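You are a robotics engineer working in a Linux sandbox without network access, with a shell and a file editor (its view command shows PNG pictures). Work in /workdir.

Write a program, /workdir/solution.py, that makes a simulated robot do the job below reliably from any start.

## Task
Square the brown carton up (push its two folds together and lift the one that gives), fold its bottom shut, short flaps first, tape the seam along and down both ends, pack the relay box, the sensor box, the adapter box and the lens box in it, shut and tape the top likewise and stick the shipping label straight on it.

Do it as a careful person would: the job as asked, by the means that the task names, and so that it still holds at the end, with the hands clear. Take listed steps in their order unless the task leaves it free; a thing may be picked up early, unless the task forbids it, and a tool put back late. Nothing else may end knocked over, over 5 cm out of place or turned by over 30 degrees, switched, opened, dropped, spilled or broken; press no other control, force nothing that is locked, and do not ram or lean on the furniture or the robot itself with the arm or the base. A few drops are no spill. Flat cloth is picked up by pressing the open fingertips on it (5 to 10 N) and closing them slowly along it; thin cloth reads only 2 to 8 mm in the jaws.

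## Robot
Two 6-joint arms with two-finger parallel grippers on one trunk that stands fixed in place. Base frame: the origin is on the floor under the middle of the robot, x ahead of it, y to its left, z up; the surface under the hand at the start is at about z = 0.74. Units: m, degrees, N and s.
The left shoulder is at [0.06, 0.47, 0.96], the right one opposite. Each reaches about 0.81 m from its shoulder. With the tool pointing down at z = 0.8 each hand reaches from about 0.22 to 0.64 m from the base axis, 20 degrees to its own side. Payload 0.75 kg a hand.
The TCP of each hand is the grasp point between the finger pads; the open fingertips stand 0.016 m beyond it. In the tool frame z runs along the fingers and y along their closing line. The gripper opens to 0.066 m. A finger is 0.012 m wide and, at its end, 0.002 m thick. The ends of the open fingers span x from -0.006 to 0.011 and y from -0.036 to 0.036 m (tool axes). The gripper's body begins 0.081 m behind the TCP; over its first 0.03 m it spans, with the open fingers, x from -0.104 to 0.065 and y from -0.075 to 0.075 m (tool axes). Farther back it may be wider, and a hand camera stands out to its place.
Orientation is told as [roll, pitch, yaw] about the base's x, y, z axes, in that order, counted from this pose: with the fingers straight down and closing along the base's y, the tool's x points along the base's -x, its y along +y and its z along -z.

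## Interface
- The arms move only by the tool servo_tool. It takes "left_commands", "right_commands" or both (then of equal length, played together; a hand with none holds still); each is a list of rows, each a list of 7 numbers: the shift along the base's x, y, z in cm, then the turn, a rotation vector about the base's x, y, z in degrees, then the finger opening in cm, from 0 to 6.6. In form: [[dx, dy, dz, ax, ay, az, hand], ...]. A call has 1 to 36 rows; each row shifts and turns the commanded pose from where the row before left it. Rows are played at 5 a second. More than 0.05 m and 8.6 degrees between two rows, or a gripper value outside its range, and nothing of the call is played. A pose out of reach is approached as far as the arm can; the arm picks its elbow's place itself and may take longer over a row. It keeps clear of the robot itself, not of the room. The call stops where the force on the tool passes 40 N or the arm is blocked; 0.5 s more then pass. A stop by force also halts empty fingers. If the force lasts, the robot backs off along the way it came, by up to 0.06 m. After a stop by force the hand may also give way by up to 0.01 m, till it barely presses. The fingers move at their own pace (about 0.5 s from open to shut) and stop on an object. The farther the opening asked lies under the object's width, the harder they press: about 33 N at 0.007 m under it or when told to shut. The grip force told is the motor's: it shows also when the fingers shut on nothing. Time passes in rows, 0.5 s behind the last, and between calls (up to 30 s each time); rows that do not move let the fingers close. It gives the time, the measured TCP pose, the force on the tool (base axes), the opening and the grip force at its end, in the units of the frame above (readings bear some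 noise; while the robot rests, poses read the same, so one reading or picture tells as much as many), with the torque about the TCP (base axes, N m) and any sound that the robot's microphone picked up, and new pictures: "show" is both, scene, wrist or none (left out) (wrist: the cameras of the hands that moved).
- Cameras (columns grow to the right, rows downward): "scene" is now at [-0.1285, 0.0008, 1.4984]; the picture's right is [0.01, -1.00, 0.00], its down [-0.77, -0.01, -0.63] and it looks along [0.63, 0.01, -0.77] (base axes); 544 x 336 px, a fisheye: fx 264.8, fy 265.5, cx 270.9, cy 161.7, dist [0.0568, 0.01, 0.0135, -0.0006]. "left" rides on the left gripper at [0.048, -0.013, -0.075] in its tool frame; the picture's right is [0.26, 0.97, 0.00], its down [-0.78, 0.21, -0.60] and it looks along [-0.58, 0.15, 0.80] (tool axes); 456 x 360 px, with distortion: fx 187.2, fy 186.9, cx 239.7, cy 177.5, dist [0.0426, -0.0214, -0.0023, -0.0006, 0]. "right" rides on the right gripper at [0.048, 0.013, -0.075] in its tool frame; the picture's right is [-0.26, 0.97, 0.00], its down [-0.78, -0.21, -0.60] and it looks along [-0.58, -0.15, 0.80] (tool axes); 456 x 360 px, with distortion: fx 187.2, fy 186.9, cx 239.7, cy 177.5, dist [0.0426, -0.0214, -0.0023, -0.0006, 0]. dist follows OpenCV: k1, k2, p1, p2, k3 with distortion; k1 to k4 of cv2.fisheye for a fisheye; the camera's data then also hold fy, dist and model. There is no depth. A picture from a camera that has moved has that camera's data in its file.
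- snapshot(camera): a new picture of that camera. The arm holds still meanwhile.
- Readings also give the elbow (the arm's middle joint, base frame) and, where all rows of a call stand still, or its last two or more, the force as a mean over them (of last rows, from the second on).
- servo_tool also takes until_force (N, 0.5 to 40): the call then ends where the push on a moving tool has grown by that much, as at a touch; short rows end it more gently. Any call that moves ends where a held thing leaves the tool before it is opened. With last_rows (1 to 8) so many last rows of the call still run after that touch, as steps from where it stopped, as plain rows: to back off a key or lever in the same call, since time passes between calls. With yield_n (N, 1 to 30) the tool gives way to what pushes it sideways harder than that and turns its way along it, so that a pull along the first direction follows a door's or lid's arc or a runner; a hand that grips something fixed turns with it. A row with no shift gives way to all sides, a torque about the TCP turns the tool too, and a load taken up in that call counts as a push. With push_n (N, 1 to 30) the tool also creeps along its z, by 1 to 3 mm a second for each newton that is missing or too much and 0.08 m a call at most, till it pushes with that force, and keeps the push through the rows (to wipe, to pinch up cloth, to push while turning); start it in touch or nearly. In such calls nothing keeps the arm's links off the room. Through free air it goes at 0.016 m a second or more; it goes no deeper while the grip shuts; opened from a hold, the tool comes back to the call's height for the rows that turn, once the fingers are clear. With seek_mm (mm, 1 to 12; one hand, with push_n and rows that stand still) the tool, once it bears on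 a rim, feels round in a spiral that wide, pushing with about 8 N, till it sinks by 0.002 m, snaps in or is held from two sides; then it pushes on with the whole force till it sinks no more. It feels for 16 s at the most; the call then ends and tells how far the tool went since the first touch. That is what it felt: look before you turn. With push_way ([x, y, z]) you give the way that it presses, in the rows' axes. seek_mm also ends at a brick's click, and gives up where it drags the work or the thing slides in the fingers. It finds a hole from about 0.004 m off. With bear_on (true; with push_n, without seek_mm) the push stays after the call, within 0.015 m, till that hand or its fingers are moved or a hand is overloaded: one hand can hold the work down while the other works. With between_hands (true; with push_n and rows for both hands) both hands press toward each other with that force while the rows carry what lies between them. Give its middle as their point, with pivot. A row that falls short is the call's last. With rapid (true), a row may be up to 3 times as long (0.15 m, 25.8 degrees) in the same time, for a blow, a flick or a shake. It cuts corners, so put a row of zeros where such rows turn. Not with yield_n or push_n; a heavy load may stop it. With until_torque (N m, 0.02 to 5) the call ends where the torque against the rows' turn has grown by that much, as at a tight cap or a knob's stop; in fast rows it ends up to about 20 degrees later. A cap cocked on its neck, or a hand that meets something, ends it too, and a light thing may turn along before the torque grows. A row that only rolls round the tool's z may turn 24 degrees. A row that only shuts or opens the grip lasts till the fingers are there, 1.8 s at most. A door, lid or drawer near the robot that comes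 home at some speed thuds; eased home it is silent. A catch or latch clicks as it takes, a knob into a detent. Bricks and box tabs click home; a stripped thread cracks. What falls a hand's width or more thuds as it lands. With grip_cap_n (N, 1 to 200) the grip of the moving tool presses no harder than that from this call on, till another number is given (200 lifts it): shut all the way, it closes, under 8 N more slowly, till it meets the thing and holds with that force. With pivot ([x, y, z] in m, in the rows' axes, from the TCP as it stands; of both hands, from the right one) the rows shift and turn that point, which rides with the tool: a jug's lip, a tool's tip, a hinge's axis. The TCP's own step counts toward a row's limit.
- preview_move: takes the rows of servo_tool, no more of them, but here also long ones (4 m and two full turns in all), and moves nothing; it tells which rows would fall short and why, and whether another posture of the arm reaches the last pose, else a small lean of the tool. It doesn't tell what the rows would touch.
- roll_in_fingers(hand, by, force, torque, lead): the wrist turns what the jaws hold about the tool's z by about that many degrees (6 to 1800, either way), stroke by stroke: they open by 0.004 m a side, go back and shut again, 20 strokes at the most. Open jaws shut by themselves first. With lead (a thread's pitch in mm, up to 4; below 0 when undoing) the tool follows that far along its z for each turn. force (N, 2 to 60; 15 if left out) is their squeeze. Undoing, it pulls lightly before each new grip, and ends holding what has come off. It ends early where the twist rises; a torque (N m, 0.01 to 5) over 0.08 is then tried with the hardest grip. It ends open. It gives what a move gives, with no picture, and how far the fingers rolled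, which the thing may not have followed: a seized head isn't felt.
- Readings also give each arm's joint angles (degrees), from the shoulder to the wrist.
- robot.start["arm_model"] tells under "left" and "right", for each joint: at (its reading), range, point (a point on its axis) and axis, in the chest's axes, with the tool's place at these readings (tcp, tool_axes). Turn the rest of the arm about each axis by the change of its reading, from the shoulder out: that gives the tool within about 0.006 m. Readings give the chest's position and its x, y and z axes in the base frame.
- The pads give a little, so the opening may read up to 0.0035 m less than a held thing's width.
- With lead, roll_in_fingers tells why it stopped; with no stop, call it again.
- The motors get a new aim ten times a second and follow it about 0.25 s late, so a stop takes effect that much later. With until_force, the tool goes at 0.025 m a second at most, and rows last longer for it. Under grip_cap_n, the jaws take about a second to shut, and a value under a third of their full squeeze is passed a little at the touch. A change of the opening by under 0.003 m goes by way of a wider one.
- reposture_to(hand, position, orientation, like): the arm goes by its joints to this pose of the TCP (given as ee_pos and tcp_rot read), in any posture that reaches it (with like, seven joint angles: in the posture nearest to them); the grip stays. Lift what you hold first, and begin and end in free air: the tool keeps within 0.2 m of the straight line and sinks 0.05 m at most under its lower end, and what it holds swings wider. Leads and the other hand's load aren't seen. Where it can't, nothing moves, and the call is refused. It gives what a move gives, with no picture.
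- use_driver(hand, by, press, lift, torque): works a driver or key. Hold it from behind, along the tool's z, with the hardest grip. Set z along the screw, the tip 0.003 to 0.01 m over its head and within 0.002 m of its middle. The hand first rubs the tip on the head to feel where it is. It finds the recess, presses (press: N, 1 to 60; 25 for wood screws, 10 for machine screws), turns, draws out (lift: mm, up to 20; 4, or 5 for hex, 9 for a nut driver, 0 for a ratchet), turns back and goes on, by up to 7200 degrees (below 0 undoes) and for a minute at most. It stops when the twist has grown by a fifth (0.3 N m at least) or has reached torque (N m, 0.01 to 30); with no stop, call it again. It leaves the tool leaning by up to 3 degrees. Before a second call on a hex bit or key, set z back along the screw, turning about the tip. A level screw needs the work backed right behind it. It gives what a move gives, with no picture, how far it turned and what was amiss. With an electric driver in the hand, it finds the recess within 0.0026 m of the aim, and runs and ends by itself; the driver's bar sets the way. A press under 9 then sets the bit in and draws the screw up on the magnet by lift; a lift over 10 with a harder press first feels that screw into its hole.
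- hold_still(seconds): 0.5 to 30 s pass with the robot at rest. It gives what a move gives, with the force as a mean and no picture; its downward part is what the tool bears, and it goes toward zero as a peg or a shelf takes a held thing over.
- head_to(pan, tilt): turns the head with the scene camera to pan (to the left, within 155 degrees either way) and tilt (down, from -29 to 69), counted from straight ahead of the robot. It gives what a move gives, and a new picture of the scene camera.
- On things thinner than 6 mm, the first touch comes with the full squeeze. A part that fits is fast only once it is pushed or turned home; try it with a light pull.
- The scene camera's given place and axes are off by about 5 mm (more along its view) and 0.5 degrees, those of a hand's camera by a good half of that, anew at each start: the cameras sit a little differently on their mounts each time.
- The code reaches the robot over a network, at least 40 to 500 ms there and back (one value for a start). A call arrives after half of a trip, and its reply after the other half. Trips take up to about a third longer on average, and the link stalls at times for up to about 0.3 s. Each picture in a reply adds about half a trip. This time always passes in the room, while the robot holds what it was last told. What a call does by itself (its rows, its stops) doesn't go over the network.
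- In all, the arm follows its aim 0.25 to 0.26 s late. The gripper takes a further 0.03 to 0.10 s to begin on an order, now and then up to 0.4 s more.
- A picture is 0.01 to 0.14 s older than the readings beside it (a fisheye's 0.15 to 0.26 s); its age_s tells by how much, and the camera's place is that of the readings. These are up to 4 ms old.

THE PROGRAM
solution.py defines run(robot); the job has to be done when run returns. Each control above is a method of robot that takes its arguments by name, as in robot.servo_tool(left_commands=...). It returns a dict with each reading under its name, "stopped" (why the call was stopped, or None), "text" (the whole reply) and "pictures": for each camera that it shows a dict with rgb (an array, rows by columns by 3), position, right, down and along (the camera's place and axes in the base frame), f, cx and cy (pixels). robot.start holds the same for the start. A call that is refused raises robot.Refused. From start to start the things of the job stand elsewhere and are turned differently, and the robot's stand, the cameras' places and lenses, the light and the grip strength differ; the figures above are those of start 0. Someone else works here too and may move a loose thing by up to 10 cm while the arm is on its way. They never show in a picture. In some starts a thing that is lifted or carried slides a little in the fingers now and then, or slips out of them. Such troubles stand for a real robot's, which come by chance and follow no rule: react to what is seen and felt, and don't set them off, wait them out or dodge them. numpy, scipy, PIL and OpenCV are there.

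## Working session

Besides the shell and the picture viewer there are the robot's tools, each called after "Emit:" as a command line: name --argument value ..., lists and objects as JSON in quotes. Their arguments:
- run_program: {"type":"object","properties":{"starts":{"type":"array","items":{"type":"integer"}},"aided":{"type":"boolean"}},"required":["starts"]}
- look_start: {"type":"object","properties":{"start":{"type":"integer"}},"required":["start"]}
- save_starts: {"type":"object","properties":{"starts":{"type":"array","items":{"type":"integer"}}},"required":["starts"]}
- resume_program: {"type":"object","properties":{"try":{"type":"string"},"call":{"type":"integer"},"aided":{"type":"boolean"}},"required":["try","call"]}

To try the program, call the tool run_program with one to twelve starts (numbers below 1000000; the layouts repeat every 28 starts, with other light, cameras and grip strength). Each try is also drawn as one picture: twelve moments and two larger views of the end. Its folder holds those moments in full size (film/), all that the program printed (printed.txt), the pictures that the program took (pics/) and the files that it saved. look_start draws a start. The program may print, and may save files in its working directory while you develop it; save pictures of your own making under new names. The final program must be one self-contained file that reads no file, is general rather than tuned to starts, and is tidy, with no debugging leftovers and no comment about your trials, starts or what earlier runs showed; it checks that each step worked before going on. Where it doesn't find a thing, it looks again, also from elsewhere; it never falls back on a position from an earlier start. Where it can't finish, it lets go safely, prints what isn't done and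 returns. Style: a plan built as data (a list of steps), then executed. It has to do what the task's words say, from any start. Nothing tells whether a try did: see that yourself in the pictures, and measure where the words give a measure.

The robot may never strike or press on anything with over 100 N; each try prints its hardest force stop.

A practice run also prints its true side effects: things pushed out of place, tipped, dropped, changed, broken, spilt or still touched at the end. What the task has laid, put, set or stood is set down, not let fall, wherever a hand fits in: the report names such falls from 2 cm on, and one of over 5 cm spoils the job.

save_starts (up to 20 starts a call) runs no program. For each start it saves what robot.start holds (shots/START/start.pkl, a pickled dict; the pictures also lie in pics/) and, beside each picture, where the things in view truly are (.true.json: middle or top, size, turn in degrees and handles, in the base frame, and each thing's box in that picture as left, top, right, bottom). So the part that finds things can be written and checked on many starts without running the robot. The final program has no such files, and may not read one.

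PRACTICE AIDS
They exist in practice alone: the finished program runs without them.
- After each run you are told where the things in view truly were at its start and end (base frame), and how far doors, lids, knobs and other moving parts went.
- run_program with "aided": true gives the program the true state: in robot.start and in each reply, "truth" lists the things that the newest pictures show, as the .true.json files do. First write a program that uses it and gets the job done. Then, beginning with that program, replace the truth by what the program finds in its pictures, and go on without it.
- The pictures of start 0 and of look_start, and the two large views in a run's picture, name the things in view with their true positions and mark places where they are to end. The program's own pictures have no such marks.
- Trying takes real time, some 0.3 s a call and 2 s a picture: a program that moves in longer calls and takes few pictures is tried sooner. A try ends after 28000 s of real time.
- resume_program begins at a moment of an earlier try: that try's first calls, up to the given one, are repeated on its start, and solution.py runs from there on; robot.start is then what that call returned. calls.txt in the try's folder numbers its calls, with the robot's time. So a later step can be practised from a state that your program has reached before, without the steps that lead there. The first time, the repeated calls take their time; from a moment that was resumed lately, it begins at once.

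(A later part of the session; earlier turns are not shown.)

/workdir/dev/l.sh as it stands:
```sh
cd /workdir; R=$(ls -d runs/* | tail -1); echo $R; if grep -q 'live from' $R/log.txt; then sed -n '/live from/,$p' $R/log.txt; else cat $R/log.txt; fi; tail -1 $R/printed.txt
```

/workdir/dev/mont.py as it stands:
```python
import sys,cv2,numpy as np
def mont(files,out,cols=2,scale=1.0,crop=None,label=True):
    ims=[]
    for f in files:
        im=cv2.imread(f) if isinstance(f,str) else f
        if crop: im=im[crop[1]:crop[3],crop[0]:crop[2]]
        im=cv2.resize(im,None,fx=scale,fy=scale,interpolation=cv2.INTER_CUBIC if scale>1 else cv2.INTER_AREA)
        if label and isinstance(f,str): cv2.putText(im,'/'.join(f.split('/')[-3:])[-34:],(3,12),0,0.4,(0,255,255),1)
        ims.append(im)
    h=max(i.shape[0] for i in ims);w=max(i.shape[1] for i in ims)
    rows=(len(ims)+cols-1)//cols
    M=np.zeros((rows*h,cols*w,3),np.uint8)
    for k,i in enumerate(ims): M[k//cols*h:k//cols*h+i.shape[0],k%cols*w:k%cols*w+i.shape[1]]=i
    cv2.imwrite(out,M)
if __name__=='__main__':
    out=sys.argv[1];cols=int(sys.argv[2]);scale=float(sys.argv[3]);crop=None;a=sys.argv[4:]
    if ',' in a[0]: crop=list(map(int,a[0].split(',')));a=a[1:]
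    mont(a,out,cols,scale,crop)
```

Emit:
resume_program --try "019_start22" --call 42 --aided true

```text
start 22: the program ran to its end; ended at 116 s after 17 calls; force stops 0; side effects: ship carton back bottom is still touched; ship carton front bottom is still touched; picture: runs/021_start22/film.png
truly, at the start (base frame, m): brown carton middle [0.41, 0.03, 0.742], turned -90.0 degrees; relay box middle [0.47, 0.22, 0.755], turned 3.0 degrees; brown carton inside top [0.365, 0.03, 0.818], turned -90.0 degrees; sensor box middle [0.335, 0.22, 0.756], turned -2.0 degrees; adapter box middle [0.605, 0.08, 0.757], turned -86.0 degrees; lens box middle [0.595, 0.21, 0.762], turned -5.0 degrees; shipping label middle [0.635, -0.115, 0.815], turned -90.0 degrees; brown carton back bottom flap middle [0.321, -0.12, 0.751], turned to 0.0 degrees (shut 90.0, open 0.0); brown carton back wall middle [0.41, -0.12, 0.751], turned to 178.0 degrees (shut 90.0, open 0.0); brown carton front bottom flap middle [0.321, 0.03, 0.742], turned to 0.0 degrees (shut 90.0, open 0.0); brown carton left bottom flap middle [0.325, 0.06, 0.748], turned to 0.0 degrees (shut 90.0, open 0.0); brown carton back top flap middle [0.499, -0.12, 0.751], turned to 0.0 degrees (shut 90.0, open 0.0); brown carton left wall middle [0.41, 0.06, 0.748], turned to 2.0 degrees (shut 90.0, open 0.0); brown carton front top flap middle [0.499, 0.03, 0.742], turned to 0.0 degrees (shut 90.0, open 0.0); brown carton left top flap middle [0.495, 0.06, 0.748], turned to 0.0 degrees (shut 90.0, open 0.0); red tape gun middle [0.459, -0.313, 0.769], turned 5.0 degrees
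truly, at the end (base frame, m): brown carton middle [0.298, -0.054, 0.866], turned -76.0 degrees; relay box middle [0.47, 0.22, 0.755], turned 3.0 degrees; brown carton inside top [0.372, -0.036, 0.911], turned -76.0 degrees; sensor box middle [0.335, 0.22, 0.756], turned -2.0 degrees; adapter box middle [0.605, 0.08, 0.757], turned -86.0 degrees; lens box middle [0.595, 0.21, 0.762], turned -5.0 degrees; shipping label middle [0.635, -0.115, 0.815], turned -90.0 degrees; brown carton left bottom flap middle [0.356, 0.035, 0.913], turned to 90.0 degrees (shut 90.0, open 0.0); brown carton left wall middle [0.345, 0.071, 0.866], turned to 92.4 degrees (shut 90.0, open 0.0); brown carton back bottom flap middle [0.408, -0.02, 0.917], turned to 90.3 degrees (shut 90.0, open 0.0); brown carton front bottom flap middle [0.335, -0.045, 0.917], turned to 90.3 degrees (shut 90.0, open 0.0); red tape gun middle [0.462, -0.314, 0.769], turned 3.0 degrees; brown carton back wall middle [0.445, -0.011, 0.866], turned to 87.6 degrees (shut 90.0, open 0.0); brown carton right bottom flap middle [0.387, -0.099, 0.913], turned to 90.0 degrees (shut 90.0, open 0.0); brown carton left top flap middle [0.345, 0.071, 0.781], turned to -0.0 degrees (shut 90.0, open 0.0); brown carton back top flap middle [0.445, -0.011, 0.778], turned to 0.3 degrees (shut 90.0, open 0.0)
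truly, parts that move: brown carton back bottom flap turns from 90 (shut) to 0 (open) degrees: 0 at the start, 0 to 90.3 on the way, 90.3 at the end; brown carton back wall turns from 90 (shut) to 0 (open) degrees: 178 at the start, 87.6 to 178 on the way, 87.6 at the end; brown carton front bottom flap turns from 90 (shut) to 0 (open) degrees: 0 at the start, -0.8 to 90.3 on the way, 90.3 at the end; brown carton left bottom flap turns from 90 (shut) to 0 (open) degrees: 0 at the start, 0 to 109.1 on the way, 90 at the end; brown carton back top flap turns from 90 (shut) to 0 (open) degrees: 0 at the start, -0.4 to 2.1 on the way, 0.3 at the end; brown carton left wall turns from 90 (shut) to 0 (open) degrees: 2 at the start, 2 to 92.4 on the way, 92.4 at the end; brown carton front top flap turns from 90 (shut) to 0 (open) degrees: 0 at the start, 0 to 3.4 on the way, 2.7 at the end; brown carton left top flap turns from 90 (shut) to 0 (open) degrees: 0 at the start, 0 to 0 on the way, -0 at the end
```

```bash
cd /workdir; sh dev/l.sh; R=$(ls -d runs/* | tail -1); python3 dev/mont.py view/a.png 3 1.1 110,20,440,260 $(ls $R/pics/*scene.png | tail -3); python3 dev/mont.py view/b.png 2 1.3 $(ls $R/pics/*right.png | tail -2)
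```

```text
runs/021_start22
------- live from here
   T#42 c:[0.292, -0.059, 0.866] y-80 t90 bbF:0 bw:90 fbF:0 lbF:80 ltF:-0 lw:90 rbF:80 rtF:0 rw:90
 #44 l 429,49,968 d 1.0,-2.0,-0.5 r 0.3,0.1,0.2 F -7,5,2 gap 2.6 q 32,29,111,125,64,32 dq -0.3,-0.1,0.3,-0.1,0.7,-0.2
   T#45 c:[0.292, -0.059, 0.866] y-80 t90 bbF:0 btF:1 bw:90 fbF:0 ftF:1 lbF:105 ltF:-0 lw:90 rbF:104 rtF:0 rw:90
 #46 l 389,46,947 d 8.9,3.4,8.1 r -1.4,1.2,1.2 F 8,0,16 gap 4.8 q 36,29,119,133,68,-41 dq 0.7,0.4,0.4,-0.8,-0.3,-1.7
   T#47 c:[0.294, -0.058, 0.867] y-79 t90 bbF:54 btF:1 bw:90 fbF:-1 ftF:1 lbF:109 ltF:-0 lw:90 rbF:108 rtF:0 rw:90
 #49 l 384,46,937 d 4.4,3.3,-2.2 r -0.0,0.2,0.8 F 2,2,10 gap 2.6 q 37,30,119,133,67,-43 dq 0.5,-0.3,-0.1,-0.4,-0.1,0.2
 #49 r 361,-9,948 d 0.6,4.7,12.0 r 1.7,-0.6,-0.2 F -7,-6,5 gap 58.9 q 54,15,102,26,20,-76 dq -0.2,0.7,0.5,-0.8,0.5,0.1
   T#50 c:[0.297, -0.054, 0.866] y-78 t90 bbF:67 btF:1 bw:92 fbF:78 lbF:89 ltF:-0 lw:88 rbF:89 rw:88
 #51 r 364,-9,926 d -0.1,3.6,5.4 r 0.7,-0.4,-0.2 F -8,-7,10 gap 58.6 q 46,26,83,36,53,-71 dq -0.3,0.3,0.3,-0.2,0.4,-0.3
   T#52 c:[0.297, -0.054, 0.866] y-76 t90 bbF:86 btF:-0 bw:88 fbF:86 ftF:3 lbF:90 ltF:-0 lw:92 rbF:90 rw:92
 #54 l 353,37,922 d 0.3,1.2,0.4 r -0.2,0.1,0.3 F -4,6,17 gap 65.6 q 48,15,105,45,30,-66 dq 0.2,0.2,-0.4,-0.6,0.2,0.4
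   T#55 c:[0.298, -0.054, 0.866] y-76 t90 bbF:90 btF:0 bw:88 fbF:90 lbF:90 ltF:-0 lw:92 rbF:90 rw:92
```

View /workdir/view/a.png

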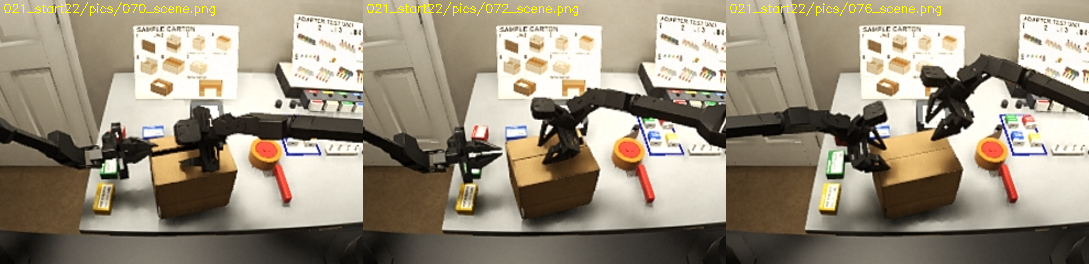

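```bash
cd /workdir
cat runs/021_start22/calls.txt | tail -6
```

```text
54 109.0 s servo_tool
55 109.0 s snapshot
56 114.5 s servo_tool
57 114.5 s snapshot
58 115.7 s servo_tool
59 115.8 s snapshot
```

View /workdir/view/b.png

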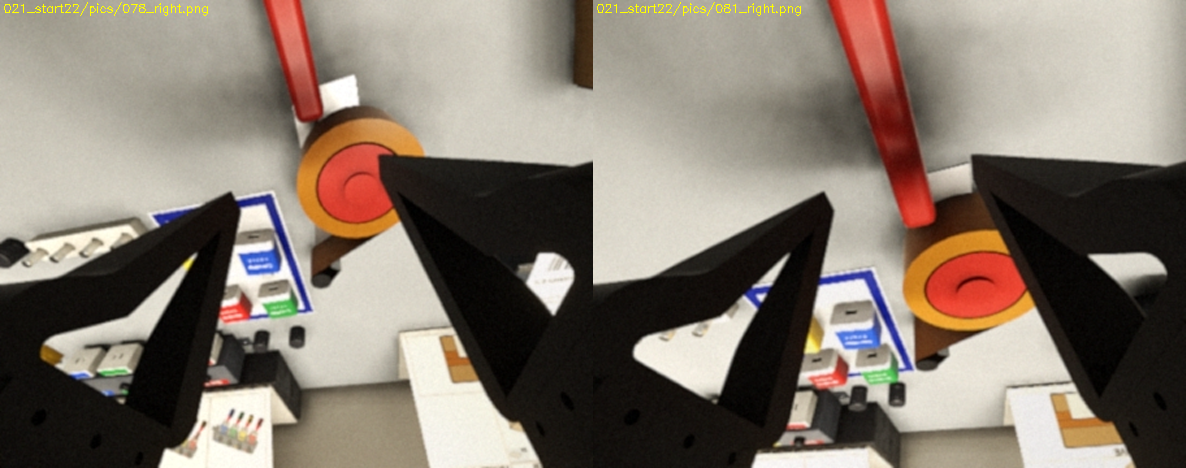

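```bash
cd /workdir && ls dev && cat dev/core.py dev/x.py
```

```text
b.sh
cal1.pkl
cal1.py
cal2.py
cam.py
core.py
dry.py
e1.py
e2.py
e3.py
e4.py
e5.py
e6.py
e7.py
e8.py
fing.py
id1.py
id2.py
k1.py
k2.py
l.sh
lib0.py
m.py
mont.py
off.py
p1.py
p2.py
p3.py
vis.py
x.py
import numpy as np
import cv2
from scipy.spatial.transform import Rotation

X, Y, Z = np.eye(3)
HANDS = ("left", "right")
SIDE = {"left": 1.0, "right": -1.0}
DOWN = np.diag([-1.0, 1.0, -1.0])
TIP = np.array([0.0025, 0.0, 0.016])
OPEN = 0.066


class Trouble(Exception):
    """A step did not give what it should."""


# ---------------------------------------------------------------- geometry

def unit(v):
    v = np.asarray(v, float)
    return v / np.linalg.norm(v)


def rot(axis, degrees):
    return Rotation.from_rotvec(unit(axis) * np.radians(degrees)).as_matrix()


def rotvec(R):
    return np.degrees(Rotation.from_matrix(R).as_rotvec())


def from_rotvec(v):
    return Rotation.from_rotvec(np.radians(v)).as_matrix()


def axes(z, x=None, y=None):
    """The rotation with this z whose x, or y, lies nearest to the one given."""
    z = unit(z)
    if x is None:
        x = np.cross(y, z)
    x = unit(x - np.dot(x, z) * z)
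    return np.column_stack([x, np.cross(z, x), z])


def pose(p=(0, 0, 0), R=np.eye(3)):
    T = np.eye(4)
    T[:3, :3], T[:3, 3] = R, p
    return T


def inv(T):
    return pose(-T[:3, :3].T @ T[:3, 3], T[:3, :3].T)


def at(T, points):
    return np.asarray(points, float) @ T[:3, :3].T + T[:3, 3]


def shifted(T, by):
    return pose(T[:3, 3] + by, T[:3, :3])


def turned(T, point, axis, degrees):
    R = rot(axis, degrees)
    return pose(point + R @ (T[:3, 3] - point), R @ T[:3, :3])


def between(A, B, s):
    R = from_rotvec(s * rotvec(B[:3, :3] @ A[:3, :3].T)) @ A[:3, :3]
    return pose(A[:3, 3] + s * (B[:3, 3] - A[:3, 3]), R)


def apart(A, B):
    return np.linalg.norm(B[:3, 3] - A[:3, 3]), np.linalg.norm(rotvec(B[:3, :3] @ A[:3, :3].T))


# ---------------------------------------------------------------- the arms

class Arm:
    """Kinematics of one arm. All poses are those of the point between the fingertips."""

    JOINTS = [0, 1, 3, 4, 5, 6]
    PLAY = np.array([0.15, 0.15, 0.55, 0.2, 0.25, 0.18])
    PLAY_PER_LEVER = np.array([0, 2.2, 0, 0, 0, 0])
    SAG_PER_LEVER = np.array([0, 2.7, 1.5, 0, 0, 0])
    GIVE = np.array([0.4, 0.3, 0.2, 0.8, 0.5, 1.0])
    FLEX_PER_LEVER = np.array([0, 0, -0.6, -2.1, 0.6, 0])

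    def __init__(self, name, start):
        model, chest = start["arm_model"][name], np.array(start["chest position"])
        self.name = name
        self.zero = np.array(model["at"])[self.JOINTS]
        self.range = np.array(model["range"])[self.JOINTS]
        self.points = np.array(model["point"])[self.JOINTS] + chest
        self.axes = np.array([unit(model["axis"][j]) for j in self.JOINTS])
        R = Rotation.from_matrix(np.array(model["tool_axes"]).T).as_matrix()
        self.tool = pose(np.array(model["tcp"]) + chest + R @ TIP, R)
        self.offset = np.zeros(6)
        self.read(start)
        self.grip = min(OPEN, self.gap)
        self.slip, self.push = np.zeros(6), np.zeros(3)
        self.aim = self.q.copy()
        self.command = self.fk(self.lead(self.q))

    def read(self, reply):
        name = self.name
        R = Rotation.from_euler("xyz", reply[name + "_tcp_rot"], degrees=True).as_matrix() @ DOWN
        self.reading = pose(np.array(reply[name + "_ee_pos"]) + R @ TIP, R)
        self.angles = self.ik(self.reading, np.array(reply[name + "_joint angles"])[self.JOINTS], 2)[0]
        self.q = self.angles + self.offset + self.FLEX_PER_LEVER * self.levers(self.angles)
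        self.now = self.fk(self.q)
        self.gap = reply[name + "_finger_gap"]
        self.force = np.array(reply[name + "_wrist_force"])

    def chain(self, q):
        turns = from_rotvec(self.axes * (q - self.zero)[:, None])
        T, ways, points = np.eye(4), [], []
        for R, way, point in zip(turns, self.axes, self.points):
            ways.append(T[:3, :3] @ way)
            points.append(at(T, point))
            T = T @ pose(point - R @ point, R)
        return T @ self.tool, np.array(ways), np.array(points)

    def fk(self, q):
        return self.chain(q)[0]

    def ik(self, T, q, rounds=40):
        """Joint angles for a pose, from q on, and by how much they miss it."""
        for _ in range(rounds):
            now, ways, points = self.chain(q)
            miss = np.r_[T[:3, 3] - now[:3, 3], 0.2 * np.radians(rotvec(T[:3, :3] @ now[:3, :3].T))]
            if np.linalg.norm(miss) < 5e-5:
                break
            J = np.vstack([np.cross(ways, now[:3, 3] - points).T, 0.2 * ways.T])
            step = np.degrees(J.T @ np.linalg.solve(J @ J.T + 5e-5 * np.eye(6), miss))
            step *= min(1.0, 20 / np.abs(step).max())
            q = np.clip(q + step, self.range[:, 0] + 1, self.range[:, 1] - 1)
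        return q, np.linalg.norm(miss)

    def levers(self, q):
        """Each joint's lever for the weight of the hand."""
        T, ways, points = self.chain(q)
        return np.cross(ways, at(T, [0, 0, -0.126]) - points)[:, 2]

    def lead(self, q):
        """The angles to ask for so that sag and friction leave the joints at q."""
        lever = self.levers(q)
        play = self.PLAY + self.PLAY_PER_LEVER * np.abs(lever)
        T, ways, points = self.chain(q)
        give = self.GIVE * (np.cross(ways, T[:3, 3] - points) @ self.push)
        return q - self.offset + (self.SAG_PER_LEVER - self.FLEX_PER_LEVER) * lever + self.slip * play + give

    def row(self, q, grip):
        """The next row for servo_tool, which takes the joints to q."""
        self.slip = np.clip(self.slip + (q - self.aim) / 0.06, -1, 1)
        self.aim, self.grip = q, grip
        old, new = self.command @ pose(-TIP), self.fk(self.lead(q)) @ pose(-TIP)
        far, angle = apart(old, new)
        new = between(old, new, min(1.0, 0.049 / max(far, 1e-9), 8.5 / max(angle, 1e-9)))
        self.command = new @ pose(TIP)
        shift, turn = new[:3, 3] - old[:3, 3], rotvec(new[:3, :3] @ old[:3, :3].T)
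        return [float(v) for v in (*(100 * shift), *turn, min(6.6, 100 * grip))]

import json,pickle
np.set_printoptions(precision=4,suppress=True,linewidth=200)
_print=print
_log=[]
def print(*a):
    if not _log: _log.append(open('log.txt','w'))
    _print(*a,file=_log[0],flush=True)
STD=('stops so far','taken','clock','left_','right_','chest','head pan','left joints','right joints','truth')
BOT=[]
DRY=globals().get('DRY',False)
class Bot:
    def __init__(s,robot):
        BOT.append(s)
        s.r=robot;s.st=dict(robot.start);s.n=0;s.said=set()
        if 'arm_model' not in s.st: s.st['arm_model']=MODEL
        s.a={h:Arm(h,s.st) for h in HANDS};s.L=s.a['left'];s.R=s.a['right']
        for h,A in s.a.items():
            A.offset=np.array(OFFS[h]);A.read(s.st);A.aim=A.q.copy()
        s.goal={h:s.a[h].now.copy() for h in HANDS}
    def up(s,r):
        s.n+=1;s.st.update(r)
        for h in HANDS: s.a[h].read(s.st)
        x=[l[:170] for l in r['text'].split('\n') if l and not l.startswith(STD)]
        if x: print('  !',s.n,x)
        return r
    def go(s,*way,step=.03,ang=5.5,**kw):
        """each way point: dict(left=T,right=T,gl=,gr=,n=,step=)"""
        rows={h:[] for h in HANDS};used=set()
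        for way_i,w in enumerate(way):
            n=w.get('n',1)
            f0={h:s.a[h].push for h in HANDS}
            for h in HANDS:
                if h in w or 'g'+h[0] in w: used.add(h)
                if h in w:
                    d,a=apart(s.goal[h],w[h]);n=max(n,int(np.ceil(max(d/w.get('step',step),a/ang))))
            for h in HANDS:
                A=s.a[h];g=w.get('g'+h[0],A.grip)
                for k in range(1,n+1):
                    if h in w:
                        q,e=A.ik(between(s.goal[h],w[h],k/n),A.aim)
                        if (e>.002 or np.abs(q-A.aim).max()>25) and (h,s.n) not in s.said: s.said.add((h,s.n));print('  IK',h,'call',s.n+1,'way',way_i,round(e,4),np.round(q))
                        A.push=f0[h]+(np.array(w.get('f'+h[0],[0,0,0.]))-f0[h])*k/n
                        rows[h].append(A.row(q,g))
                    else: A.grip=g;rows[h].append([0.]*6+[min(6.6,g*100)])
                if h in w: s.goal[h]=w[h]
        for i in range(0,len(rows['left']),36):
            r=s.up(s.r.servo_tool(**{h+'_commands':rows[h][i:i+36] for h in used},**kw))
            if r['stopped']:
                for h in used:
                    A=s.a[h];A.command=A.reading.copy();A.aim=A.q.copy();A.slip*=0;A.push=np.zeros(3);s.goal[h]=A.now.copy()
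                break
        return r
    def repo(s,h,T,like=None,g=None):
        A=s.a[h];q,e=A.ik(T,A.aim if like is None else np.array(like,float),100)
        if e>.002: print('  IK repo',h,e,np.round(q))
        A.slip=np.clip((q-A.aim)/.06,-1,1);A.aim=q;C=A.fk(A.lead(q));A.command=C;s.goal[h]=T;C=C@pose(-TIP)
        return s.up(s.r.reposture_to(hand=h,position=list(map(float,C[:3,3])),orientation=list(map(float,Rotation.from_matrix(C[:3,:3]@DOWN).as_euler('xyz',degrees=True))),like=list(map(float,np.insert(q,2,0)))))
    def snap(s,c):
        return s.up(s.r.snapshot(camera=c))['pictures'][c]
    def rep(s,h,tag=''):
        A=s.a[h];T=A.now;G=s.goal[h]
        f=lambda v,n=0:','.join(f'{x:.{n}f}' for x in v)
        print(f"{tag} #{s.n} {h[0]} {f(T[:3,3]*1000)} d {f((T-G)[:3,3]*1000,1)} r {f(rotvec(T[:3,:3]@G[:3,:3].T),1)} F {f(A.force)} gap {A.gap*1000:.1f} q {f(A.q)} dq {f(A.aim-A.q,1)}")
    def tr(s,cam='scene',names=None,quiet=False):
        s.snap(cam); T={t['name'].replace('brown carton','c').strip():t for t in s.st.get('truth',[])}
        if DRY:
            for t in json.load(open('/workdir/shots/22/pics/000_scene.true.json'))['things']: T.setdefault(t['name'].replace('brown carton','c').strip(),t)
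        out=[]
        for n,t in sorted(T.items()):
            if names is None and (not n.startswith('c') or n=='c inside'): continue
            if names is not None and not any(k==n or (len(k)>1 and k in n) for k in names): continue
            if 'now' in t: out.append(f"{''.join(w[0] for w in n.split()[1:3])}{'F' if 'flap' in n else ''}:{t['now']:.0f}")
            else: out.append(f"{n}:{t.get('centre',t.get('top'))} y{t['yaw']:.0f} t{t.get('tilt')}")
        if not quiet: print(f'   T#{s.n}',' '.join(out))
        return T
    def state(s): return dict(n=s.n,goal=s.goal,arm={h:{k:getattr(A,k) for k in('slip','aim','command','grip')} for h,A in s.a.items()},model=s.st['arm_model'])
CAMP={'left':np.array([.048,-.013,-.075])-TIP,'right':np.array([.048,.013,-.075])-TIP}
def campose(h,eye,look,up,roll=0):
    R=axes(np.array(look,float)-eye,x=-np.array(up,float))@rot(Z,roll)
    return pose(np.array(eye)-R@CAMP[h],R)
def dn(p,roll=0,pitch=0,yaw=0): return pose(p,rot(Z,yaw)@rot(Y,pitch)@rot(X,roll)@DOWN)
OFFS={'left':[.05,0.1,-.24,.1,.4,.1],'right':[.16,0,.26,-1.73,.18,-2.04]}
class Rec:
    """records all replies; with src, plays those of an earlier try back up to a call"""
    def __init__(s,robot,src=None,upto=0):
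        s._r=robot;s.Refused=robot.Refused;s._old=[];s._f=open('rec.pkl','wb');s.start=robot.start
        if src:
            f=open(f'/workdir/runs/{src}/rec.pkl','rb');s.start=pickle.load(f);s._old=[pickle.load(f) for _ in range(upto)]
        pickle.dump(dict(s.start),s._f)
    def __getattr__(s,name):
        def call(**kw):
            if s._old:
                n,k,r=s._old.pop(0)
                if n!=name or str(k)[:60]!=str(kw)[:60]: print('REPLAY DIFFERS',n,name)
                if not s._old: print('------- live from here')
            else: r=dict(getattr(s._r,name)(**kw))
            pickle.dump((name,kw,r),s._f);s._f.flush();return r
        return call
```

```bash
cd /workdir && cat dev/p1.py dev/p2.py dev/p3.py dev/m.py dev/b.sh dev/dry.py dev/l.sh
```

```text
def side(h,a,u,v):
    s=SIDE[h];out=v*s
    R=axes(-Z*np.cos(np.radians(a))-out*np.sin(np.radians(a)),x=out)
    return lambda p:pose(p+R@np.array([.0085,0,0]),R)
def frame(b):
    T=b.tr(names=[]); c=np.array(T['c inside']['top']); a=np.radians(T['c inside']['yaw']+90)
    u=np.array([np.cos(a),np.sin(a),0]);v=np.array([-u[1],u[0],0]);c=c+u*.045;c[2]=.74
    return c,u,v
def square(b,robot):
    b.up(robot.head_to(pan=0,tilt=50))
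    b.repo('left',side('left',17,X,Y)(np.array([.4,.16,.88])));b.repo('right',side('right',17,X,Y)(np.array([.38,-.24,.88])))
    aL,aR,hL,hR=20,20,.002,.0087
    c,u,v=frame(b)
    L=c+v*.105+Z*hL;Q=c-v*.255+Z*hR;fl=side('left',aL,u,v);fr=side('right',aR,u,v)
    b.go(dict(left=fl(L+v*.01+Z*.06),right=fr(Q-v*.008+Z*.06),gl=.035,gr=.035),dict(left=fl(L+v*.01),right=fr(Q-v*.008),step=.015),dict(left=fl(L+v*.004),right=fr(Q-v*.004),n=2))
    r=b.go(dict(left=fl(L-v*.014),right=fr(Q+v*.014),step=.004),dict(right=fr(Q+v*.018+Z*.012),step=.004),dict(right=fr(Q+v*.02+Z*.025),step=.004))
    b.rep('right');b.tr(names=['c left wall'])
    def arc(th,slide,pre,rad,aL,aR):
        t=np.radians(th);B=c-v*(.105+slide)+Z*.0035
        return dict(left=side('left',aL,u,v)(L-v*(pre+slide)+Z*.001),right=side('right',aR,u,v)(B+rad*(-v*np.cos(t)+Z*np.sin(t))),step=.008)
    b.go(arc(18,0,.01,.14,20,20),arc(28,0,.006,.144,20,20),arc(40,.02,.004,.147,25,20),arc(50,.04,.004,.148,30,18))
    b.rep('left');b.rep('right');b.tr(names=['c left wall','c inside'])
    b.go(arc(60,.06,.004,.149,35,15),arc(70,.08,.004,.149,40,12),arc(80,.08,.004,.148,45,10))
    b.rep('left');b.rep('right');b.tr(names=['c left wall','c inside'])
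    b.go(arc(83,.08,.004,.14,45,10))
    b.rep('right')
    b.go(dict(left=shifted(b.goal['left'],v*.06+Z*.06)),dict(left=shifted(b.goal['left'],v*.12+Z*.2)))
    b.rep('right');b.tr(names=['c left wall','c inside'])
    def drag(*ths,rad=.142):
        b.go(*[dict(right=arc(t,.08,0,rad,0,10)['right'],step=.008) for t in ths])
        b.rep('right');b.tr(names=['c left wall','c inside'])
    drag(90,100);drag(110,120)
    drag(130,134)
    b.up(robot.hold_still(seconds=10))
    b.go(*[dict(right=arc(t,.08,0,.146,0,10)['right'],step=.015) for t in (130,120,110,100,90)],dict(right=arc(90,.08,0,.19,0,10)['right']))
def squeeze_pose(h,C,e3,phi0,tilt,gap):
    """C carton pose (x long, pointing left; z to the top flaps)"""
    s=SIDE[h];n=C[:3,0]*s;l=C[:3,:3]@rot(X,phi0)@Z
    z=rot(l,tilt*s)@(-n);R=axes(z,y=l*s)
    edge=R[:,0]*.006*np.sign(R[:,0]@n)*min(1,abs(tilt)/5)
    return pose(at(C,[s*(.1085+gap),0,e3])+edge,R)
def lowest(C):
    P=at(C,[[a*.1085,b*.0785,c] for a in(-1,1) for b in(-1,1) for c in(-.1255,.1255)]);return P[:,2].min()
def turn_over(b,C0,deg,goal,e3,phi0,tilts,gl=.045,yaw=0):
    def Cat(s,lift):
        R=rot(Z,yaw*s)@rot(C0[:3,0],deg*s)@C0[:3,:3];C=pose(C0[:3,3]*(1-s)+s*np.r_[goal,0],R);C[2,3]+=.74+lift-lowest(C);return C
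    def W(s,lift,gap,**k):
        C=Cat(s,lift);t=np.interp(s,[0,1],tilts)
        f=C[:3,0]*(8 if gap<0 else 0);gap=max(gap,-.001)
        return dict(left=squeeze_pose('left',C,e3,phi0,t,gap),right=squeeze_pose('right',C,e3,phi0,t,gap),fl=-f,fr=f,**k)
    w=W(0,0,.02)
    b.repo('left',shifted(w['left'],Z*.1),like=[33,31,110,95,47,-134]);b.repo('right',shifted(w['right'],Z*.1),like=[22,27,119,90,53,-140])
    b.go(dict(**w,gl=gl,gr=0),W(0,0,.003,step=.01),W(0,0,-.008,n=4))
    b.rep('left');b.rep('right');b.tr(names=['c left wall','c'])
    b.go(W(0,.015,-.008,step=.01),*[W(s,.015,-.008) for s in np.linspace(0,1,int(abs(deg)/10)+1)[1:]])
    b.rep('left');b.rep('right');b.tr(names=['c left wall','c'])
    b.go(W(1,-.001,-.008,step=.005),W(1,-.001,.004,n=3),W(1,.01,.03))
    b.rep('left');b.rep('right');b.tr()
    return Cat(1,0)
def stand(b):
    T=b.tr(names=['c left wall','c']);c=np.array(T['c']['centre']);a=T['c']['yaw']+90
    C0=pose([c[0],c[1],.8185],rot(Z,a)@np.column_stack([Y,Z,X]))
    return turn_over(b,C0,90,(.36,-.05),-.015,0,(30,0),yaw=10-a)
def top_frame(b,z=.916):
    T=b.tr(names=[]);c=np.array(T['c inside']['top']);a=(T['c inside']['yaw']+180)%180-90
    if DRY: c,a=(.36,-.05),10
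    print('frame',c,a)
    return pose([c[0],c[1],z],rot(Z,a))
def short_flaps(b,F,deg=150,hold=6):
    """F: top frame, x away from the robot, y along the seam to the left, z=0 at the long hinges"""
    def W(al,off=.0055,rho=.036,lean=15,dz=0,**k):
        a=np.radians(al);w={}
        for h in HANDS:
            s=SIDE[h];d=np.array([0,-s*np.sin(a),np.cos(a)]);n=np.array([0,s*np.cos(a),np.sin(a)])
            w[h]=F@pose(np.array([0,s*.105,-.0035+dz])+rho*d+off*n,rot(X,-s*lean)@DOWN)
        return dict(**w,**k)
    w=W(0,.03,lean=25,dz=.06)
    b.go(dict(left=shifted(b.goal['left'],Y*.03+Z*.1),right=shifted(b.goal['right'],-Y*.03+Z*.1),gl=0,gr=0))
    b.repo('left',w['left'],like=[35,10,90,0,80,-55]);b.repo('right',w['right'],like=[35,10,90,0,80,-55])
    b.go(W(0,.03,lean=25),W(0,.008,lean=25,step=.01),*[W(a,lean=np.interp(a,[0,90,deg],[25,15,3])) for a in np.linspace(0,90,10)[1:]])
    b.go(*[W(a,lean=np.interp(a,[0,90,deg],[25,15,3]),off=.004) for a in np.linspace(90,deg,7)[1:]])
    b.rep('left');b.rep('right');b.tr()
    b.up(b.r.hold_still(seconds=hold));b.tr();b.go(W(130,lean=8),W(110),W(90),W(90,.04),W(90,.1,rho=-.03))
    b.tr()
LEFT_HOLD=rot(X,-42)@rot(Z,-90)@DOWN
def long_flaps(b,F):
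    def pinch(al,y=.087,**k):
        R=rot(Y,-al);return dict(left=F@pose(np.array([.075,y,0])+R@[.00175,0,.052],R@axes(-Y,x=Z)),**k)
    H=lambda z,x=-.008:F@pose([x,0,z],DOWN)
    b.repo('left',pinch(0,.16)['left'],like=[30,40,110,110,70,30])
    b.go(dict(right=H(.1),gr=.066,gl=.05),pinch(0,right=H(.03)),dict(right=H(-.018),step=.01),dict(gl=0,n=4))
    b.rep('left');b.tr()
    b.go(pinch(0,fl=-Z*4,n=2),*[pinch(a,fl=-Z*4) for a in np.linspace(0,66,9)[1:]])
    b.rep('left');b.tr()
    RH=rot(X,35)@rot(Z,90)@DOWN
    def W(al,off=None,dz=0,tilt=27,**k):
        a=np.radians(al);rho=.06-.013*al/90;R=rot(Y,-tilt)@RH
        if off is None: off=.008-.003*al/90
        d=np.array([np.sin(a),0,np.cos(a)]);n=np.array([-np.cos(a),0,np.sin(a)])
        return dict(right=F@pose(np.array([-.075,.035,dz])+rho*d+off*n+rot(Y,-tilt)@X*.031,R),**k)
    b.go(dict(right=H(.0),step=.01),dict(right=H(.05,-.018)),dict(right=H(.1,-.018),gr=.06),W(0,.02,dz=.04),W(0,.02),W(0,step=.01),*[W(a,tilt=np.interp(a,[0,50,90],[27,35,28])) for a in np.linspace(0,90,10)[1:]])
    b.rep('left');b.rep('right');b.tr()
    b.go(dict(gl=.012,n=2),pinch(66,.14,step=.015),W(90,tilt=0,fr=-Z*6))
    b.rep('right');T=b.tr()
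    if not DRY and T['c front bottom flap']['now']<70: raise Trouble('jam')
    L=lambda z,**k:dict(left=F@pose([0,.085,z],LEFT_HOLD),**k)
    b.go(dict(left=shifted(b.goal['left'],Z*.04),gl=.066),L(.05),L(.012),L(.006,fl=-Z*8,n=3))
    b.go(dict(right=shifted(b.goal['right'],Z*.08-F[:3,1]*.06)))
    b.rep('left');b.tr()
def gun_pose(b):
    t=dict(centre=[0.462,-0.314,0.769],yaw=3);R=rot(Z,t['yaw'])
    return pose(np.array(t['centre'])+R@[.142,-.0415,0],R)
def look_gun(b):
    G=gun_pose(b);H=G@pose([-.215,.02,0],DOWN)
    b.go(dict(right=shifted(H,Z*.25),gr=.06),dict(right=shifted(H,Z*.12+X*.05)));b.snap('right')
    b.go(dict(right=shifted(H,Z*.05)));b.snap('right')
    return G
def run(robot):
    robot=Rec(robot,'019_start22',42)
    b=Bot(robot)
    square(b,robot)
    C=stand(b)
    F=top_frame(b)
    short_flaps(b,F)
    long_flaps(b,F)
    look_gun(b)
cd /workdir; cat dev/core.py dev/x.py "$@" > solution.py; python3 -m py_compile solution.py
"""dry run of solution.py: replays what Rec holds, then a perfect robot"""
import os,sys,pickle,numpy as np
os.makedirs('/tmp/dry',exist_ok=True);os.chdir('/tmp/dry')
G={'DRY':True};exec(open('/workdir/solution.py').read(),G);globals().update({k:v for k,v in G.items() if k not in('print',)})
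class Fake:
    Refused=Exception
    def __init__(s): s.start=pickle.load(open('/workdir/shots/22/start.pkl','rb'));s.bot=None;s.t=0
    def __getattr__(s,name):
        def call(**kw):
            b=G['BOT'][0];r=dict(stopped=None,text='',pictures={c:None for c in('scene','left','right')})
            for h,A in b.a.items():
                q=A.aim-A.offset-A.FLEX_PER_LEVER*A.levers(A.aim);T=A.fk(q)@pose(-TIP)
                r[h+'_ee_pos']=T[:3,3];r[h+'_tcp_rot']=Rotation.from_matrix(T[:3,:3]@DOWN).as_euler('xyz',degrees=True);r[h+'_joint angles']=np.insert(q,2,0);r[h+'_finger_gap']=A.grip
            return r
        return call
G['run'](Fake())
t=open('log.txt').read();print(''.join(l+'\n' for l in t[t.find('live from'):].split('\n') if 'T#' not in l) if 'live from' in t else t)
cd /workdir; R=$(ls -d runs/* | tail -1); echo $R; if grep -q 'live from' $R/log.txt; then sed -n '/live from/,$p' $R/log.txt; else cat $R/log.txt; fi; tail -1 $R/printed.txt
```

```bash
cd /workdir && cat dev/vis.py dev/off.py dev/mont.py; ls runs/021_start22/pics | tail -12; python3 dev/mont.py view/a.png 2 2 runs/021_start22/pics/078_right.png runs/021_start22/pics/081_right.png
```

```text
# ---------------------------------------------------------------- pictures

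class View:
    """A picture with its camera. T is the camera's pose: right, down, along, place."""

    def __init__(self, picture):
        self.rgb = np.asarray(picture["rgb"], np.float32)
        self.fisheye = picture["model"] == "fisheye"
        self.dist = np.array(picture["dist"], float)
        self.K = np.array([[picture["f"], 0, picture["cx"]], [0, picture["fy"], picture["cy"]], [0, 0, 1]])
        self.T = pose(picture["position"], axes(picture["along"], x=np.array(picture["right"])))
        self.height, self.width = self.rgb.shape[:2]

    def project(self, points, T=None):
        x, y, z = np.moveaxis(at(inv(self.T if T is None else T), points), -1, 0)
        d = self.dist
        if self.fisheye:
            r = np.hypot(x, y) + 1e-12
            t = np.arctan2(r, z)
            k = t * (1 + d[0] * t ** 2 + d[1] * t ** 4 + d[2] * t ** 6 + d[3] * t ** 8) / r
            u, v = x * k, y * k
        else:
            x, y = x / np.maximum(z, 1e-4), y / np.maximum(z, 1e-4)
            r2 = np.minimum(x * x + y * y, 3.0)
            k = 1 + d[0] * r2 + d[1] * r2 ** 2 + d[4] * r2 ** 3
            u = x * k + 2 * d[2] * np.clip(x * y, -2, 2) + d[3] * (r2 + 2 * np.minimum(x * x, 3))
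            v = y * k + 2 * d[3] * np.clip(x * y, -2, 2) + d[2] * (r2 + 2 * np.minimum(y * y, 3))
        return np.stack([u * self.K[0, 0] + self.K[0, 2], v * self.K[1, 1] + self.K[1, 2]], -1)

    def rays(self, pixels):
        undo = cv2.fisheye.undistortPoints if self.fisheye else cv2.undistortPoints
        flat = undo(np.asarray(pixels, float).reshape(-1, 1, 2), self.K, self.dist).reshape(-1, 2)
        return np.c_[flat, np.ones(len(flat))] @ self.T[:3, :3].T

    def on_level(self, pixels, z):
        rays = self.rays(pixels)
        return self.T[:3, 3] + rays * ((z - self.T[2, 3]) / rays[:, 2])[:, None]

    def inside(self, pixels, margin=2):
        u, v = pixels[..., 0], pixels[..., 1]
        return (u > margin) & (u < self.width - 1 - margin) & (v > margin) & (v < self.height - 1 - margin)


def sample(image, pixels):
    pixels = np.clip(pixels, -1e4, 1e4).astype(np.float32)
    return cv2.remap(image, pixels[..., 0], pixels[..., 1], cv2.INTER_LINEAR, borderMode=cv2.BORDER_REPLICATE)
import json,pickle,glob,sys
exec(open('/workdir/dev/core.py').read());exec(open('/workdir/dev/vis.py').read())
from scipy.optimize import least_squares
sys.path.insert(0,'/workdir/dev')
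from mont import mont
np.set_printoptions(precision=4,suppress=True,linewidth=200)
def loadv(f):
    c=json.load(open(f[:-4]+'.json')); c['rgb']=cv2.imread(f)[:,:,::-1].copy(); return View(c)
def canvas(v,s=2): return cv2.resize(v.rgb[:,:,::-1].astype(np.uint8),None,fx=s,fy=s,interpolation=cv2.INTER_CUBIC)
def dots(im,uv,col,s=2,r=1):
    for p in np.reshape(uv,(-1,2)):
        if np.abs(p).max()<5000: cv2.circle(im,(int((p[0]+.5)*s*8-4),int((p[1]+.5)*s*8-4)),int(r*8),col,-1,cv2.LINE_AA,3)
import sys,cv2,numpy as np
def mont(files,out,cols=2,scale=1.0,crop=None,label=True):
    ims=[]
    for f in files:
        im=cv2.imread(f) if isinstance(f,str) else f
        if crop: im=im[crop[1]:crop[3],crop[0]:crop[2]]
        im=cv2.resize(im,None,fx=scale,fy=scale,interpolation=cv2.INTER_CUBIC if scale>1 else cv2.INTER_AREA)
        if label and isinstance(f,str): cv2.putText(im,'/'.join(f.split('/')[-3:])[-34:],(3,12),0,0.4,(0,255,255),1)
        ims.append(im)
    h=max(i.shape[0] for i in ims);w=max(i.shape[1] for i in ims)
    rows=(len(ims)+cols-1)//cols
    M=np.zeros((rows*h,cols*w,3),np.uint8)
    for k,i in enumerate(ims): M[k//cols*h:k//cols*h+i.shape[0],k%cols*w:k%cols*w+i.shape[1]]=i
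    cv2.imwrite(out,M)
if __name__=='__main__':
    out=sys.argv[1];cols=int(sys.argv[2]);scale=float(sys.argv[3]);crop=None;a=sys.argv[4:]
    if ',' in a[0]: crop=list(map(int,a[0].split(',')));a=a[1:]
    mont(a,out,cols,scale,crop)
066_scene.json
066_scene.png
070_scene.json
070_scene.png
072_scene.json
072_scene.png
076_scene.json
076_scene.png
078_right.json
078_right.png
081_right.json
081_right.png
```

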